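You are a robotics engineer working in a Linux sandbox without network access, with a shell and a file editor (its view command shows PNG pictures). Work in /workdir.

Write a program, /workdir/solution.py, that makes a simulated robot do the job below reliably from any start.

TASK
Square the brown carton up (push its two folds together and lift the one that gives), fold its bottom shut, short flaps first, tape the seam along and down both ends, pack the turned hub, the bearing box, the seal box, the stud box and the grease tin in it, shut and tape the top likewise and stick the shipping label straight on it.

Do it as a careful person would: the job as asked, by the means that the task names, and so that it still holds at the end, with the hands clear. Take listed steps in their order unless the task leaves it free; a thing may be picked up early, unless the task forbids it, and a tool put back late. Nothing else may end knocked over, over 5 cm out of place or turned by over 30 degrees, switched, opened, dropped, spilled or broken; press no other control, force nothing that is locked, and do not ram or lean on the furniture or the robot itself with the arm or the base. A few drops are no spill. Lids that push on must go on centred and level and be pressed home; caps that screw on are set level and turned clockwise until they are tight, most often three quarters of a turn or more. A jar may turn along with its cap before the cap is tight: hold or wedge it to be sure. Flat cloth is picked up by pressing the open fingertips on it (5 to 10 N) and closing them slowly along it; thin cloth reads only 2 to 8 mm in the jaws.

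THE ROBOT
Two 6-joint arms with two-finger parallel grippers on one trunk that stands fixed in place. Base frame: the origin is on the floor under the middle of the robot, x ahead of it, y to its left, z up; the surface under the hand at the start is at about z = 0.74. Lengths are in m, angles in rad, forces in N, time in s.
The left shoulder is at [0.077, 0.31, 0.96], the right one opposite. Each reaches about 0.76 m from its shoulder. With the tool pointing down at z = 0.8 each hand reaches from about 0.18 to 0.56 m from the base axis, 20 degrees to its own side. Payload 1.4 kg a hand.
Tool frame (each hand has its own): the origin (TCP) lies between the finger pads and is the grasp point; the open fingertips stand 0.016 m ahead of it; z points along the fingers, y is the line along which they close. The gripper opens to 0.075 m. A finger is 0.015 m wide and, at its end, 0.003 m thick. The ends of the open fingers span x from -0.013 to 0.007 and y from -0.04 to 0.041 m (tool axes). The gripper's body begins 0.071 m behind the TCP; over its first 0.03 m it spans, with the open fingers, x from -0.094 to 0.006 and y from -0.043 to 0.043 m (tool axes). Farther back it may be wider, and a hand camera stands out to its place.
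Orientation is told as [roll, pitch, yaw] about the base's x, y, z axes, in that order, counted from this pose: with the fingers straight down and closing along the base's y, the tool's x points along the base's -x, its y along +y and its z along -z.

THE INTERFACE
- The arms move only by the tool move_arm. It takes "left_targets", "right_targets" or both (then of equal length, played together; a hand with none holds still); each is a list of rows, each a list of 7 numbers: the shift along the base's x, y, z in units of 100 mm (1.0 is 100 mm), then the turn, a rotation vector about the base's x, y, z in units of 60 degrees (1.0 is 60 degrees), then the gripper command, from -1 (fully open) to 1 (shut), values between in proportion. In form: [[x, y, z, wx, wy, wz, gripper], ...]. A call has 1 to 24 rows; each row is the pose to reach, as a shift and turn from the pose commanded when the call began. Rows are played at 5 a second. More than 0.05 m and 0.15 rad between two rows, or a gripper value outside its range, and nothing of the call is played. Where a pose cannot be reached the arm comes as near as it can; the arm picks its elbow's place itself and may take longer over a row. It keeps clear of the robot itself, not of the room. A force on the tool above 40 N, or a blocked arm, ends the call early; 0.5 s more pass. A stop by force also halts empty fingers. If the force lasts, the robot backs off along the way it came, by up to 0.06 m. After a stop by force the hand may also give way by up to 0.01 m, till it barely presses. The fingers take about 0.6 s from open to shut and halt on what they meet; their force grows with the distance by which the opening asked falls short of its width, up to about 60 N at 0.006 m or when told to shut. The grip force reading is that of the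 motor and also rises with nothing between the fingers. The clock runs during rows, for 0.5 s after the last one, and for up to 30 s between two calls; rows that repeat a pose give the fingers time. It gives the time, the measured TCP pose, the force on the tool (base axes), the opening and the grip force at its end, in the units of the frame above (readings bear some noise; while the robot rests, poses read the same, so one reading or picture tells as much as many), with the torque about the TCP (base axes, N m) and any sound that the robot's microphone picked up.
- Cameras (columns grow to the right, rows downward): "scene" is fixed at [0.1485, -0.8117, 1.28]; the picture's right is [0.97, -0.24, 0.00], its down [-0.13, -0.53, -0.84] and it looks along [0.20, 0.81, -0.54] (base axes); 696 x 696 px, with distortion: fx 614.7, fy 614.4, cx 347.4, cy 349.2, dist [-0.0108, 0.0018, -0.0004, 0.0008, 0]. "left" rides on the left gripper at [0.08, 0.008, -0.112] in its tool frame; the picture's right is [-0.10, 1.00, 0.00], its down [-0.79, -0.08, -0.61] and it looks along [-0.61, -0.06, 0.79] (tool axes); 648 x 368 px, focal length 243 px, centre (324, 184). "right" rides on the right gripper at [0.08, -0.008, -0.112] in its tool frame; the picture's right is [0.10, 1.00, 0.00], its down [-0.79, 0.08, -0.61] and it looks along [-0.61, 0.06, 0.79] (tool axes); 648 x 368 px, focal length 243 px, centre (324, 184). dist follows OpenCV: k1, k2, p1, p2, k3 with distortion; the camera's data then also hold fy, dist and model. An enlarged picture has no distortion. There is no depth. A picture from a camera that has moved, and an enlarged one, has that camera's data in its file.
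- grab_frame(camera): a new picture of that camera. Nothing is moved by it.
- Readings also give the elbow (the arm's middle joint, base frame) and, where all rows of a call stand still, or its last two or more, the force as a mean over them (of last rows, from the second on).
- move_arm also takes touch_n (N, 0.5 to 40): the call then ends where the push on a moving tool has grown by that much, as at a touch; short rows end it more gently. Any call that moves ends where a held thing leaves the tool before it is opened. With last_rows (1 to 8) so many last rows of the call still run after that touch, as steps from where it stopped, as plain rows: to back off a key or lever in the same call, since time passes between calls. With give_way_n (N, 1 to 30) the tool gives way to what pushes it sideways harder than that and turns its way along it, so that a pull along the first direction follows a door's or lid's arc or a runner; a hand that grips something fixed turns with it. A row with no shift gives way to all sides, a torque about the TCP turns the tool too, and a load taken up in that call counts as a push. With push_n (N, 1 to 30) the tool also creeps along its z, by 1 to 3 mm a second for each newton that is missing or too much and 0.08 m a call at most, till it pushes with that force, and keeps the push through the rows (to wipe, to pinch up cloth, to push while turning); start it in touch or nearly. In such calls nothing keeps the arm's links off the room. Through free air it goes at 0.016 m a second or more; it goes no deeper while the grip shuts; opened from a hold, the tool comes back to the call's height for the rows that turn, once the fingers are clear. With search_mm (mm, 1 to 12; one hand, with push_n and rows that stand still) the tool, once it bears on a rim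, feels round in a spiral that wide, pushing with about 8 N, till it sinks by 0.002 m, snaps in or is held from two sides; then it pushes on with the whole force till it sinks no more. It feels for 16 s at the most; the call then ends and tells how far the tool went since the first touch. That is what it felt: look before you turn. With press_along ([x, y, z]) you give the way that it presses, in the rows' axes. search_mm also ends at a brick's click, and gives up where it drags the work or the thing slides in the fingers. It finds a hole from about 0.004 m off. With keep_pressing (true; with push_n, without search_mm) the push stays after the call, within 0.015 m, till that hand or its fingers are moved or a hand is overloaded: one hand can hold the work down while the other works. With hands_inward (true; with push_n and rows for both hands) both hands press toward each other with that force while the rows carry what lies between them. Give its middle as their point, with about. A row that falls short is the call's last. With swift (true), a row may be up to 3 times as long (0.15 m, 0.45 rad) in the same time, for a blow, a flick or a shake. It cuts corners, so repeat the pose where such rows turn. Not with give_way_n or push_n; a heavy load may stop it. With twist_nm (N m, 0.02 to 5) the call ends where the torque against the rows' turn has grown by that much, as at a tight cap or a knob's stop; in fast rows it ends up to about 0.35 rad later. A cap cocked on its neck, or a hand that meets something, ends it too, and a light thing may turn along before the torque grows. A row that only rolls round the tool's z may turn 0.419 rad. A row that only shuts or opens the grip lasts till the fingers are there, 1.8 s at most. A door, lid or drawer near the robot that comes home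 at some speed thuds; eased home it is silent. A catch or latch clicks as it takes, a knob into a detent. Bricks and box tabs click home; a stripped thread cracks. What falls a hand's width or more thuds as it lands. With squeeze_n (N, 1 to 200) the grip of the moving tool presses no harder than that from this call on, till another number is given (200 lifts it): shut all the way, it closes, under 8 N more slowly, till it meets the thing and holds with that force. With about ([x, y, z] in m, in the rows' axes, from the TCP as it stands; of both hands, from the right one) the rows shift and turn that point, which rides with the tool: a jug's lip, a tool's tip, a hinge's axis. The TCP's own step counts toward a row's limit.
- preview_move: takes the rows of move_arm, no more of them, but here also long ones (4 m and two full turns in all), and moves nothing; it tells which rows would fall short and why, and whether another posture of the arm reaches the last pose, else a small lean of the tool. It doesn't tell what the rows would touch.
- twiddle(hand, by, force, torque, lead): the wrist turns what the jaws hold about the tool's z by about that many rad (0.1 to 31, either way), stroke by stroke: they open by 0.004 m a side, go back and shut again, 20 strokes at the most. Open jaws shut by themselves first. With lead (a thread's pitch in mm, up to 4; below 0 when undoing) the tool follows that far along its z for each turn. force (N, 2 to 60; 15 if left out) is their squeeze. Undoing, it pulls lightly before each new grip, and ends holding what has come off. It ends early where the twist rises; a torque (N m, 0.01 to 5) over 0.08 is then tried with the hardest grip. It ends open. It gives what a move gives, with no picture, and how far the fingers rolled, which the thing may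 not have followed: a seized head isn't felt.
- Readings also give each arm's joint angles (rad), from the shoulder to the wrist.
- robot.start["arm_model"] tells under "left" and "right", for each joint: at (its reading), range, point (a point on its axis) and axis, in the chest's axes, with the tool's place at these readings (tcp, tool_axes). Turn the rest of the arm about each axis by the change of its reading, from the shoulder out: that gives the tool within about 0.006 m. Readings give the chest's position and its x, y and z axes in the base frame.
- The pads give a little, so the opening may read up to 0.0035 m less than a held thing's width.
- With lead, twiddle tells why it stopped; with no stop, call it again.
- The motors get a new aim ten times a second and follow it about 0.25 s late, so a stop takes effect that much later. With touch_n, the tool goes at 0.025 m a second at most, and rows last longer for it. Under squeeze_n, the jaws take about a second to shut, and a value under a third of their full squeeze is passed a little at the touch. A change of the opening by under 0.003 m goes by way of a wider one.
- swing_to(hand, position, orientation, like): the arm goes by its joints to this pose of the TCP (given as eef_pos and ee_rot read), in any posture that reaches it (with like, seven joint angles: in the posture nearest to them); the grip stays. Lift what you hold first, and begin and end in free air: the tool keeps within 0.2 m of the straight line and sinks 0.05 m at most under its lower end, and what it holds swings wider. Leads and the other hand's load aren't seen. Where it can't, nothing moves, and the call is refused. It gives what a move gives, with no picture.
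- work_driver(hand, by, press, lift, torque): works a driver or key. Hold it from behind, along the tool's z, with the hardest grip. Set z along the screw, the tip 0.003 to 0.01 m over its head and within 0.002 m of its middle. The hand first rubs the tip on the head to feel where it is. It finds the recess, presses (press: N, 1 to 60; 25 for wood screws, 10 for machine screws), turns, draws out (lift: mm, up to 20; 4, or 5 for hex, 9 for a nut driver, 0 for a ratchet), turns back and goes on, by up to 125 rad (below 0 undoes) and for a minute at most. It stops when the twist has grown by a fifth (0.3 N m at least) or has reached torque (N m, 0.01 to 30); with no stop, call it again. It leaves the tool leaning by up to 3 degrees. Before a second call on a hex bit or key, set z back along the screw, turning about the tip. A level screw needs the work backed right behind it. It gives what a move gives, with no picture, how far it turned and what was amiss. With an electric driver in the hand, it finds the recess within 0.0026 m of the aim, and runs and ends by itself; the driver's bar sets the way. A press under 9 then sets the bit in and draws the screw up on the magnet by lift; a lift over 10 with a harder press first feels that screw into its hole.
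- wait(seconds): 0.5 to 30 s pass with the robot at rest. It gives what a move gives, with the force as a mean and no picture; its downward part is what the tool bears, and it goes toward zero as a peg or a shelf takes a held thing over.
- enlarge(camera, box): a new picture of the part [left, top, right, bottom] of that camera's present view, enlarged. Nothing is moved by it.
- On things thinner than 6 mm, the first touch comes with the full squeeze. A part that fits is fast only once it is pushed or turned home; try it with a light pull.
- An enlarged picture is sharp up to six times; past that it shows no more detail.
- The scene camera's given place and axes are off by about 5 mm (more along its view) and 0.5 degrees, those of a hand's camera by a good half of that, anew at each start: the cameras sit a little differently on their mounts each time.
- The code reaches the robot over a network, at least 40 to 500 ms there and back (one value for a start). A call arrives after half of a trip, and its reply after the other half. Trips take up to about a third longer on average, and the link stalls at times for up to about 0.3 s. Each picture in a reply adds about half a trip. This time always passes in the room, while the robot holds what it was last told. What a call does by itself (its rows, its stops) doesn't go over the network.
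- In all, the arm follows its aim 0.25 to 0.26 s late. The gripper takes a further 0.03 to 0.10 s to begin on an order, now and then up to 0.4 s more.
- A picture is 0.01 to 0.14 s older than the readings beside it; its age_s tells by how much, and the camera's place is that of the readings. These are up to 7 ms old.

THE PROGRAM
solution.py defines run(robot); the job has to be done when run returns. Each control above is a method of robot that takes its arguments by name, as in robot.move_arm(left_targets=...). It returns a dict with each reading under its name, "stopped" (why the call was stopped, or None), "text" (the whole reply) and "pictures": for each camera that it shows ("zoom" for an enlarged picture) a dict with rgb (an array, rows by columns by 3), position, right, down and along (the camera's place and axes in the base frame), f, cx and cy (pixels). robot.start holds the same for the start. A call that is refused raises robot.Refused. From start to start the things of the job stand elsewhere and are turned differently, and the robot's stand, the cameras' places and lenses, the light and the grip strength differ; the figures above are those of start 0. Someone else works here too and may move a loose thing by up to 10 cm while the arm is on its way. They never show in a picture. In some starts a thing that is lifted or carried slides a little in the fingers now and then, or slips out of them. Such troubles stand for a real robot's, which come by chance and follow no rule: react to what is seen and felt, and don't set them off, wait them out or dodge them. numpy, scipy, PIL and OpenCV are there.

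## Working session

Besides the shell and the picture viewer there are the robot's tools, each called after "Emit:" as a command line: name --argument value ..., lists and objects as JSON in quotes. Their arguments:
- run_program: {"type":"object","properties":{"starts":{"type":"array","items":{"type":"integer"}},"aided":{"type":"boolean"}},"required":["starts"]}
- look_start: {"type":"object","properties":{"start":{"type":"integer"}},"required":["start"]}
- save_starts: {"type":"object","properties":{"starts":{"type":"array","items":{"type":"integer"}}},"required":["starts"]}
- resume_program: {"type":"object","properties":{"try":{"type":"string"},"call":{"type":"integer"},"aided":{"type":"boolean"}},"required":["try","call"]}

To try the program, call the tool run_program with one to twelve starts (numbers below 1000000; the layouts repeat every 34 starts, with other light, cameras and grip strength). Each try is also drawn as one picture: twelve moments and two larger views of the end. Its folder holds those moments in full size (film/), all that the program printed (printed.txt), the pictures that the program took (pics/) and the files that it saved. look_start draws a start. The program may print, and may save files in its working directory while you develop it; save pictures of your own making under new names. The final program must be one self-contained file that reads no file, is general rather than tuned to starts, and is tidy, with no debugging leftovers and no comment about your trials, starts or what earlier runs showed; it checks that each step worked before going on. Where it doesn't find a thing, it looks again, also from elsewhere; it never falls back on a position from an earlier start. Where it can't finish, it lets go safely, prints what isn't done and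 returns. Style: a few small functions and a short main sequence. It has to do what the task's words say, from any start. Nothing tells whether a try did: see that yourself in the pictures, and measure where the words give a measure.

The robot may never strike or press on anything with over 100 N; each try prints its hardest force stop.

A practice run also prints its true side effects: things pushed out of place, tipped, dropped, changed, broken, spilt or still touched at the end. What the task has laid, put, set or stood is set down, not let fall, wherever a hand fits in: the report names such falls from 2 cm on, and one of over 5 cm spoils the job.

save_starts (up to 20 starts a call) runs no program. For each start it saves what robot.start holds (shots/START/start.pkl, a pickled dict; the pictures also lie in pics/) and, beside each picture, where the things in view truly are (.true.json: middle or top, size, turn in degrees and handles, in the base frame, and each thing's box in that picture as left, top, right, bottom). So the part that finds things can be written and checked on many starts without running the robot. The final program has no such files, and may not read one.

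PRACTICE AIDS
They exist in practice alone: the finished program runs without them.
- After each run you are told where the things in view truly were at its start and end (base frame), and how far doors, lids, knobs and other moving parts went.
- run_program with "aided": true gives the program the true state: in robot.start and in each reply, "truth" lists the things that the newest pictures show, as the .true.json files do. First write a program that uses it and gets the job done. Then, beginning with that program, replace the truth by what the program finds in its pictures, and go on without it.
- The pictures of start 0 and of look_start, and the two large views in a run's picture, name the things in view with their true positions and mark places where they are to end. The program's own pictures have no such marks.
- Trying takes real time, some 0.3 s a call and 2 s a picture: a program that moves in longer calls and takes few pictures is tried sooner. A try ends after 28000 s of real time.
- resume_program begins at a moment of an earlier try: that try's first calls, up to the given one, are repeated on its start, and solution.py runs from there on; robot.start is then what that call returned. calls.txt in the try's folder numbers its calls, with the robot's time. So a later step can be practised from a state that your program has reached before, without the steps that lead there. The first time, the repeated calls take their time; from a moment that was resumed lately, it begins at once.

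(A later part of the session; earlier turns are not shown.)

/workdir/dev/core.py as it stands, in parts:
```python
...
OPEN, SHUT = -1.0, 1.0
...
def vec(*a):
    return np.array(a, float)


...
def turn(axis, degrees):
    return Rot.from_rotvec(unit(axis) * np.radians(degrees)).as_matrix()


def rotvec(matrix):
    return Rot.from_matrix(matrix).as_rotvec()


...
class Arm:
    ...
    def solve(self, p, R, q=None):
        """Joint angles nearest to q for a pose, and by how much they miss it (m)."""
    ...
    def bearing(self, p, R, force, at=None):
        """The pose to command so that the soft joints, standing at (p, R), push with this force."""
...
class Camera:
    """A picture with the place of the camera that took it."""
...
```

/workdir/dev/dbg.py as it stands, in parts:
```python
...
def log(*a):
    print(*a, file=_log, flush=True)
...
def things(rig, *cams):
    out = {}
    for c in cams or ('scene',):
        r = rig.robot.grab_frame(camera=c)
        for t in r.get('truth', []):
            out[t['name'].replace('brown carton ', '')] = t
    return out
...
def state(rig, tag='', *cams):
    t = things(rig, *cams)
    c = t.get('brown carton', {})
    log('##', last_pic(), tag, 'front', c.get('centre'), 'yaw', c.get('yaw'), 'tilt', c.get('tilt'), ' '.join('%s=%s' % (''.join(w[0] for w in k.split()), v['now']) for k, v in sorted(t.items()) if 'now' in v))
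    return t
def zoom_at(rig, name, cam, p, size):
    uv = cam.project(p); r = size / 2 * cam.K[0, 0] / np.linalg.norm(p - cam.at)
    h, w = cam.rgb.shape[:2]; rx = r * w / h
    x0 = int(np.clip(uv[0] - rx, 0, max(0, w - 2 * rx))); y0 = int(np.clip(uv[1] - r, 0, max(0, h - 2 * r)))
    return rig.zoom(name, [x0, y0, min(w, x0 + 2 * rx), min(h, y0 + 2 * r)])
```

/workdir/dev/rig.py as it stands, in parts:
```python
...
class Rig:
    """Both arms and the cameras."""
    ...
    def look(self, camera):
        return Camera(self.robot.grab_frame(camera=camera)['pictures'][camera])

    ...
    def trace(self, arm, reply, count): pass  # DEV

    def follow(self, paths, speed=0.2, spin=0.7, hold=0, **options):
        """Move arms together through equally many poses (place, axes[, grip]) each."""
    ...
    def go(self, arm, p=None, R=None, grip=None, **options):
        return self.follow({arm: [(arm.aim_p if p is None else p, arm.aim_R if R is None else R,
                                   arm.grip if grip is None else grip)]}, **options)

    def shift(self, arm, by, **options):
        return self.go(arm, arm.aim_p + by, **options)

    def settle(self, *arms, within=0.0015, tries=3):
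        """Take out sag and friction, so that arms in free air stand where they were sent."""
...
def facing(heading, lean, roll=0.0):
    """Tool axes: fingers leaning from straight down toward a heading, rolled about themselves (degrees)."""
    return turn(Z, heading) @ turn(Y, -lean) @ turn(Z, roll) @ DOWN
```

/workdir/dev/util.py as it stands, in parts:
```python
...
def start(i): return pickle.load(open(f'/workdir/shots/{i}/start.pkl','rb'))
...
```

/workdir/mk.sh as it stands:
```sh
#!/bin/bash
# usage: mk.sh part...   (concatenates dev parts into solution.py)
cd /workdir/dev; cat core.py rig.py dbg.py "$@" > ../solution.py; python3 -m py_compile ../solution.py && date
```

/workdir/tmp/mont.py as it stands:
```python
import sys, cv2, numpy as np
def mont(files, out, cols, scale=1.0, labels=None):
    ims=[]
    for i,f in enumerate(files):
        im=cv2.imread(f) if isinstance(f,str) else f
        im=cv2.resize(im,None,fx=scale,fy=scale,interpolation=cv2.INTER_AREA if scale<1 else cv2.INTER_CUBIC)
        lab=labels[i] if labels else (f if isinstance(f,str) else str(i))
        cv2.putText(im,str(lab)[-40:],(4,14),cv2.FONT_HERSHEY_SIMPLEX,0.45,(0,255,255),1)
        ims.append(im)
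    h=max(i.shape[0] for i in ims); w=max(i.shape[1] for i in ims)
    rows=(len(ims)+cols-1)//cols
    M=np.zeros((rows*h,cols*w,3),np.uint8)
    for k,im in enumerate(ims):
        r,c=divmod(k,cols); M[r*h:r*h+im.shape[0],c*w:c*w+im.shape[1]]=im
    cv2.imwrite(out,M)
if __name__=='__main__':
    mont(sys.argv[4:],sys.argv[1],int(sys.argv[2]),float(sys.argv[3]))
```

```bash
cd /workdir; cat >> dev/dbg.py <<'EOF'
def start_no():
    return int(os.getcwd().rsplit('start', 1)[1].split('_')[0])
def view(rig, tag, p, size=0.4, cam='scene'):
    t = state(rig, tag, cam)
    c = Camera(rig.robot.start['pictures']['scene']) if cam == 'scene' else rig.look(cam)
    zoom_at(rig, cam, c, p, size)
    return t
EOF
cat > last.sh <<'EOF'
#!/bin/bash
# last.sh [pattern] [cols] [scale]: trace of last run (or of S=<start>, or D=<dir>) + montage of its pictures to tmp/m<S>.png
cd /workdir; d=${D:-$(ls -d runs/*start${S:-*} | tail -1)}; echo $d $(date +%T); cat $d/trace.txt 2>/dev/null | grep -E "${G:-.}" | cut -c1-${W:-200} | tail -${T:-200}; tail -5 $d/printed.txt
[ -n "$1" ] && python3 tmp/mont.py tmp/m${S:-1}.png ${2:-4} ${3:-0.6} $(ls $d/pics/*.png | grep -v /000_ | grep -E "$1" | tail -${N:-99})
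exit 0
EOF
cat > dev/e.py <<'EOF'
def tip(p,R): return p-0.016*R[:,2]
def lip(rig):
    L=rig.left
    RL=facing(0,30,-90); pl=vec(0.312,-0.14,0.74)
    rig.follow({L:[(tip(pl+Z*0.15,RL),RL,SHUT),(tip(pl+Z*0.025,RL),RL)]})
    rig.settle(L)
    rig.shift(L,-0.035*Z,speed=0.03); z0=L.p[2]; log('table',L.p+0.016*RL[:,2])
    rig.go(L,vec(*L.p[:2],z0+0.007)); rig.settle(L,within=0.0007); view(rig,'hover',vec(.33,-.14,.76),0.15)
    p=L.p.copy(); p[2]=z0+0.007; p[0]+=0.028
    rig.go(L,p,speed=0.03); view(rig,'in',vec(.33,-.14,.76),0.15)
    p=L.p.copy(); p[2]=z0+0.002
    rig.follow({L:[L.bearing(p,RL,-10*Z,p+0.016*RL[:,2])]},speed=0.03,spin=0.15); return view(rig,'press',vec(.33,-.14,.76),0.15)
def A(rig,under):
    L,Rr=rig.left,rig.right
    RR=facing(45,45,90) if under else facing(45,20)
    off=0.016*RR[:,2]+(0.039*RR[:,1]*np.sign(-RR[2,1]) if under else 0)
    pr=vec(0.425,-0.40,0.741)
    rig.go(Rr,pr+Z*0.12-off,RR,OPEN if under else SHUT)
    t=lip(rig); dx=t['brown carton']['centre'][0]-0.45; pr[0]+=dx
    rig.go(Rr,pr+Z*0.015-off); rig.settle(Rr)
    rig.shift(Rr,-0.025*Z,speed=0.03); log('table',Rr.p+off); z0=(Rr.p+off)[2]; pr[2]=z0
    def to(p,f=vec(0,0,0)): rig.follow({Rr:[Rr.bearing(p-off,RR,f,p)]},speed=0.04,spin=0.15)
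    to(pr,-2*Z); to(pr+0.022*Y,4*Y-2*Z); view(rig,'fold',vec(.43,-.38,.76),0.15)
    y0=(Rr.p+off)[1]
    for ang in (8,15,25,40,60):
        a=np.radians(ang); to(vec(pr[0],y0+0.15-0.15*np.cos(a),z0-0.005+0.15*np.sin(a)),3*Y+Z); view(rig,'arc%d'%ang,vec(0.38,-0.2,0.8),0.45)
def B(rig):
    L,Rr=rig.left,rig.right
    cam=Camera(rig.robot.start['pictures']['scene'])
    p=vec(0.4,-0.45,0.92); d=cam.at-p; az=np.degrees(np.arctan2(d[1],d[0])); el=np.degrees(np.arcsin(d[2]/np.linalg.norm(d)))
    log('cam',cam.at,az,el)
    for g,h in ((SHUT,az+90),(SHUT,az+180),(OPEN,az+180)):
        rig.go(Rr,p,facing(h,0),g,hold=3); view(rig,'finger',p+0.03*Z,0.14)
    u=turn(Z,10)@X; v=np.cross(Z,u); o=vec(.484,-.516,.769)
    g=o-0.055*u-0.017*v; g[2]=0.764; R=facing(10,0)
    rig.go(Rr,g+0.1*Z,R,OPEN); rig.settle(Rr); rig.go(Rr,g,speed=0.1); rig.settle(Rr)
    rig.go(Rr,grip=SHUT,hold=4); view(rig,'grip',g,0.3)
    log(things(rig,'right').get('red tape gun'))
    rig.shift(Rr,0.1*Z,speed=0.08); log(rig.robot.wait(seconds=1)['text'][:600]); view(rig,'lift',g+0.1*Z+0.08*u,0.4)
    log(things(rig,'right').get('red tape gun'))
    rig.go(Rr,vec(.40,-.35,1.0),facing(10,90,0),speed=0.15); view(rig,'horiz',vec(.4,-.35,1.05),0.45)
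    log(things(rig,'right').get('red tape gun'))
    rig.go(Rr,vec(.40,-.35,1.0),facing(10,90,0)@turn(Z,90),speed=0.15); view(rig,'horiz',vec(.4,-.35,1.0),0.45)
    log(things(rig,'right').get('red tape gun'))
def run(robot):
    rig=Rig(robot); k=start_no()//34
    [lambda:A(rig,0),lambda:A(rig,1),lambda:B(rig)][k]()
EOF
./mk.sh e.py
```

```text
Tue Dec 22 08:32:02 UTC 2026
```

Emit:
run_program --starts '[7,41,75]' --aided true

```text
start 7: the program ran to its end; ended at 33 s after 40 calls; force stops 0; side effects: kit carton right is still touched; kit carton back is still touched; kit carton front bottom is still touched; picture: runs/012_start7/film.png
truly, at the start (base frame, m): brown carton middle [0.45, -0.125, 0.742], turned -90.0 degrees; turned hub middle [0.49, 0.199, 0.755], turned 74.0 degrees; brown carton inside top [0.41, -0.125, 0.818], turned -90.0 degrees; bearing box middle [0.346, 0.024, 0.75], turned 169.0 degrees; seal box middle [0.321, 0.172, 0.751], turned 34.0 degrees; stud box middle [0.478, 0.04, 0.754], turned -144.0 degrees; grease tin middle [0.338, 0.253, 0.753], turned -25.0 degrees; shipping label middle [0.568, 0.11, 0.815], turned -90.0 degrees; brown carton left bottom flap middle [0.37, -0.095, 0.748], turned to 0.0 degrees (shut 90.0, open 0.0); brown carton front bottom flap middle [0.366, -0.125, 0.742], turned to 0.0 degrees (shut 90.0, open 0.0); brown carton left wall middle [0.45, -0.095, 0.748], turned to 2.0 degrees (shut 90.0, open 0.0); brown carton back bottom flap middle [0.366, -0.275, 0.751], turned to 0.0 degrees (shut 90.0, open 0.0); brown carton right bottom flap middle [0.37, -0.305, 0.744], turned to -0.0 degrees (shut 90.0, open 0.0); brown carton back wall middle [0.45, -0.275, 0.751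], turned to 178.0 degrees (shut 90.0, open 0.0); brown carton left top flap middle [0.53, -0.095, 0.748], turned to 0.0 degrees (shut 90.0, open 0.0); brown carton front top flap middle [0.534, -0.125, 0.742], turned to 0.0 degrees (shut 90.0, open 0.0)
truly, at the end (base frame, m): brown carton middle [0.464, -0.119, 0.742], turned -92.0 degrees; turned hub middle [0.49, 0.199, 0.755], turned 74.0 degrees; brown carton inside top [0.425, -0.118, 0.818], turned -92.0 degrees; bearing box middle [0.346, 0.024, 0.75], turned 169.0 degrees; seal box middle [0.321, 0.172, 0.751], turned 34.0 degrees; stud box middle [0.478, 0.04, 0.754], turned -144.0 degrees; grease tin middle [0.338, 0.253, 0.753], turned -25.0 degrees; shipping label middle [0.568, 0.11, 0.815], turned -90.0 degrees; brown carton front bottom flap middle [0.381, -0.116, 0.742], turned to -0.1 degrees (shut 90.0, open 0.0); brown carton right wall middle [0.46, -0.264, 0.807], turned to 59.4 degrees (shut 90.0, open 0.0); brown carton left bottom flap middle [0.387, -0.048, 0.809], turned to 0.2 degrees (shut 90.0, open 0.0); brown carton right bottom flap middle [0.38, -0.261, 0.807], turned to -0.0 degrees (shut 90.0, open 0.0); brown carton back wall middle [0.462, -0.195, 0.875], turned to 120.6 degrees (shut 90.0, open 0.0); brown carton right top flap middle [0.54, -0.266, 0.807], turned to -0.0 degrees (shut 90.0, open 0.0); brown carton back bottom flap middle [0.378, -0.193, 0.875], turned to 0.0 degrees (shut 90.0, open 0.0); brown carton back top flap middle [0.546, -0.198, 0.875], turned to 0.0 degrees (shut 90.0, open 0.0)
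truly, parts that move: brown carton left bottom flap turns from 90 (shut) to 0 (open) degrees: 0 at the start, 0 to 0.3 on the way, 0.2 at the end; brown carton front bottom flap turns from 90 (shut) to 0 (open) degrees: 0 at the start, -0.1 to 0 on the way, -0.1 at the end; brown carton left wall turns from 90 (shut) to 0 (open) degrees: 2 at the start, 2 to 37.5 on the way, 37.5 at the end; brown carton back bottom flap turns from 90 (shut) to 0 (open) degrees: 0 at the start, 0 to 0 on the way, 0 at the end; brown carton right bottom flap turns from 90 (shut) to 0 (open) degrees: -0 at the start, -0 to -0 on the way, -0 at the end; brown carton back wall turns from 90 (shut) to 0 (open) degrees: 178 at the start, 120.6 to 178 on the way, 120.6 at the end; brown carton left top flap turns from 90 (shut) to 0 (open) degrees: 0 at the start, 0 to 0 on the way, 0 at the end; brown carton front top flap turns from 90 (shut) to 0 (open) degrees: 0 at the start, 0 to 0 on the way, 0 at the end

start 41: the program ran to its end; ended at 41 s after 37 calls; force stops 0; side effects: kit carton left bottom is still touched; picture: runs/012_start41/film.png
truly, at the start (base frame, m): brown carton middle [0.45, -0.125, 0.742], turned -90.0 degrees; turned hub middle [0.49, 0.199, 0.755], turned 74.0 degrees; brown carton inside top [0.41, -0.125, 0.818], turned -90.0 degrees; bearing box middle [0.346, 0.024, 0.75], turned 169.0 degrees; seal box middle [0.321, 0.172, 0.751], turned 34.0 degrees; stud box middle [0.478, 0.04, 0.754], turned -144.0 degrees; grease tin middle [0.338, 0.253, 0.753], turned -25.0 degrees; shipping label middle [0.568, 0.11, 0.815], turned -90.0 degrees; brown carton left bottom flap middle [0.37, -0.095, 0.748], turned to 0.0 degrees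 (shut 90.0, open 0.0); brown carton front bottom flap middle [0.366, -0.125, 0.742], turned to 0.0 degrees (shut 90.0, open 0.0); brown carton back bottom flap middle [0.366, -0.275, 0.751], turned to 0.0 degrees (shut 90.0, open 0.0); brown carton left wall middle [0.45, -0.095, 0.748], turned to 2.0 degrees (shut 90.0, open 0.0); brown carton right bottom flap middle [0.37, -0.305, 0.744], turned to -0.0 degrees (shut 90.0, open 0.0); brown carton back wall middle [0.45, -0.275, 0.751], turned to 178.0 degrees (shut 90.0, open 0.0); brown carton right wall middle [0.45, -0.305, 0.744], turned to 2.0 degrees (shut 90.0, open 0.0); brown carton left top flap middle [0.53, -0.095, 0.748], turned to 0.0 degrees (shut 90.0, open 0.0)
truly, at the end (base frame, m): brown carton middle [0.456, -0.126, 0.742], turned -91.0 degrees; turned hub middle [0.49, 0.199, 0.755], turned 74.0 degrees; brown carton inside top [0.417, -0.126, 0.818], turned -91.0 degrees; bearing box middle [0.346, 0.024, 0.75], turned 169.0 degrees; seal box middle [0.321, 0.172, 0.751], turned 34.0 degrees; stud box middle [0.478, 0.04, 0.754], turned -144.0 degrees; grease tin middle [0.338, 0.253, 0.753], turned -25.0 degrees; shipping label middle [0.568, 0.11, 0.815], turned -90.0 degrees; brown carton front bottom flap middle [0.373, -0.125, 0.742], turned to -0.1 degrees (shut 90.0, open 0.0); brown carton left bottom flap middle [0.377, -0.095, 0.748], turned to 0.5 degrees (shut 90.0, open 0.0); brown carton left wall middle [0.457, -0.096, 0.748], turned to 2.0 degrees (shut 90.0, open 0.0); brown carton back bottom flap middle [0.37, -0.275, 0.751], turned to 0.0 degrees (shut 90.0, open 0.0); brown carton right wall middle [0.453, -0.307, 0.744], turned to 2.0 degrees (shut 90.0, open 0.0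); brown carton back wall middle [0.454, -0.276, 0.751], turned to 178.0 degrees (shut 90.0, open 0.0); brown carton right bottom flap middle [0.373, -0.305, 0.744], turned to -0.0 degrees (shut 90.0, open 0.0); brown carton right top flap middle [0.533, -0.308, 0.744], turned to -0.0 degrees (shut 90.0, open 0.0)
truly, parts that move: brown carton left bottom flap turns from 90 (shut) to 0 (open) degrees: 0 at the start, 0 to 0.5 on the way, 0.5 at the end; brown carton front bottom flap turns from 90 (shut) to 0 (open) degrees: 0 at the start, -0.1 to 0 on the way, -0.1 at the end; brown carton back bottom flap turns from 90 (shut) to 0 (open) degrees: 0 at the start, 0 to 0 on the way, 0 at the end; brown carton left wall turns from 90 (shut) to 0 (open) degrees: 2 at the start, 2 to 2 on the way, 2 at the end; brown carton right bottom flap turns from 90 (shut) to 0 (open) degrees: -0 at the start, -0 to -0 on the way, -0 at the end; brown carton back wall turns from 90 (shut) to 0 (open) degrees: 178 at the start, 178 to 178 on the way, 178 at the end; brown carton right wall turns from 90 (shut) to 0 (open) degrees: 2 at the start, 2 to 2 on the way, 2 at the end; brown carton left top flap turns from 90 (shut) to 0 (open) degrees: 0 at the start, 0 to 0 on the way, 0 at the end

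start 75: the program ran to its end; ended at 32 s after 32 calls; force stops 0; side effects: kit gun is still touched; picture: runs/012_start75/film.png
truly, at the start (base frame, m): brown carton middle [0.45, -0.125, 0.742], turned -90.0 degrees; turned hub middle [0.49, 0.199, 0.755], turned 74.0 degrees; brown carton inside top [0.41, -0.125, 0.818], turned -90.0 degrees; bearing box middle [0.346, 0.024, 0.75], turned 169.0 degrees; seal box middle [0.321, 0.172, 0.751], turned 34.0 degrees; stud box middle [0.478, 0.04, 0.754], turned -144.0 degrees; grease tin middle [0.338, 0.253, 0.753], turned -25.0 degrees; shipping label middle [0.568, 0.11, 0.815], turned -90.0 degrees; brown carton left bottom flap middle [0.37, -0.095, 0.748], turned to 0.0 degrees (shut 90.0, open 0.0); brown carton front bottom flap middle [0.366, -0.125, 0.742], turned to 0.0 degrees (shut 90.0, open 0.0); brown carton left wall middle [0.45, -0.095, 0.748], turned to 2.0 degrees (shut 90.0, open 0.0); brown carton back bottom flap middle [0.366, -0.275, 0.751], turned to 0.0 degrees (shut 90.0, open 0.0); brown carton right bottom flap middle [0.37, -0.305, 0.744], turned to -0.0 degrees (shut 90.0, open 0.0); brown carton back wall middle [0.45, -0.275, 0.751], turned to 178.0 degrees (shut 90.0, open 0.0); brown carton left top flap middle [0.53, -0.095, 0.748], turned to 0.0 degrees (shut 90.0, open 0.0); brown carton right wall middle [0.45, -0.305, 0.744], turned to 2.0 degrees (shut 90.0, open 0.0)
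truly, at the end (base frame, m): brown carton middle [0.45, -0.125, 0.742], turned -90.0 degrees; turned hub middle [0.49, 0.199, 0.755], turned 74.0 degrees; brown carton inside top [0.41, -0.125, 0.818], turned -90.0 degrees; bearing box middle [0.346, 0.024, 0.75], turned 169.0 degrees; seal box middle [0.321, 0.172, 0.751], turned 34.0 degrees; stud box middle [0.478, 0.04, 0.754], turned -144.0 degrees; grease tin middle [0.338, 0.253, 0.753], turned -25.0 degrees; shipping label middle [0.568, 0.11, 0.815], turned -90.0 degrees; red tape gun middle [0.408, -0.412, 0.967], turned -80.0 degrees; brown carton right bottom flap middle [0.37, -0.305, 0.744], turned to -0.0 degrees (shut 90.0, open 0.0); brown carton back bottom flap middle [0.366, -0.275, 0.751], turned to 0.0 degrees (shut 90.0, open 0.0); brown carton right wall middle [0.45, -0.305, 0.744], turned to 2.0 degrees (shut 90.0, open 0.0); brown carton back wall middle [0.45, -0.275, 0.751], turned to 178.0 degrees (shut 90.0, open 0.0); brown carton right top flap middle [0.53, -0.305, 0.744], turned to -0.0 degrees (shut 90.0, open 0.0); brown carton back top flap middle [0.534, -0.275, 0.751], turned to 0.0 degrees (shut 90.0, open 0.0); brown carton front bottom flap middle [0.366, -0.125, 0.742], turned to 0.0 degrees (shut 90.0, open 0.0)
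truly, parts that move: brown carton left bottom flap turns from 90 (shut) to 0 (open) degrees: 0 at the start, 0 to 0 on the way, 0 at the end; brown carton front bottom flap turns from 90 (shut) to 0 (open) degrees: 0 at the start, 0 to 0 on the way, 0 at the end; brown carton left wall turns from 90 (shut) to 0 (open) degrees: 2 at the start, 2 to 2 on the way, 2 at the end; brown carton back bottom flap turns from 90 (shut) to 0 (open) degrees: 0 at the start, 0 to 0 on the way, 0 at the end; brown carton right bottom flap turns from 90 (shut) to 0 (open) degrees: -0 at the start, -0 to -0 on the way, -0 at the end; brown carton back wall turns from 90 (shut) to 0 (open) degrees: 178 at the start, 178 to 178 on the way, 178 at the end; brown carton left top flap turns from 90 (shut) to 0 (open) degrees: 0 at the start, 0 to 0 on the way, 0 at the end; brown carton right wall turns from 90 (shut) to 0 (open) degrees: 2 at the start, 2 to 2 on the way, 2 at the end
```

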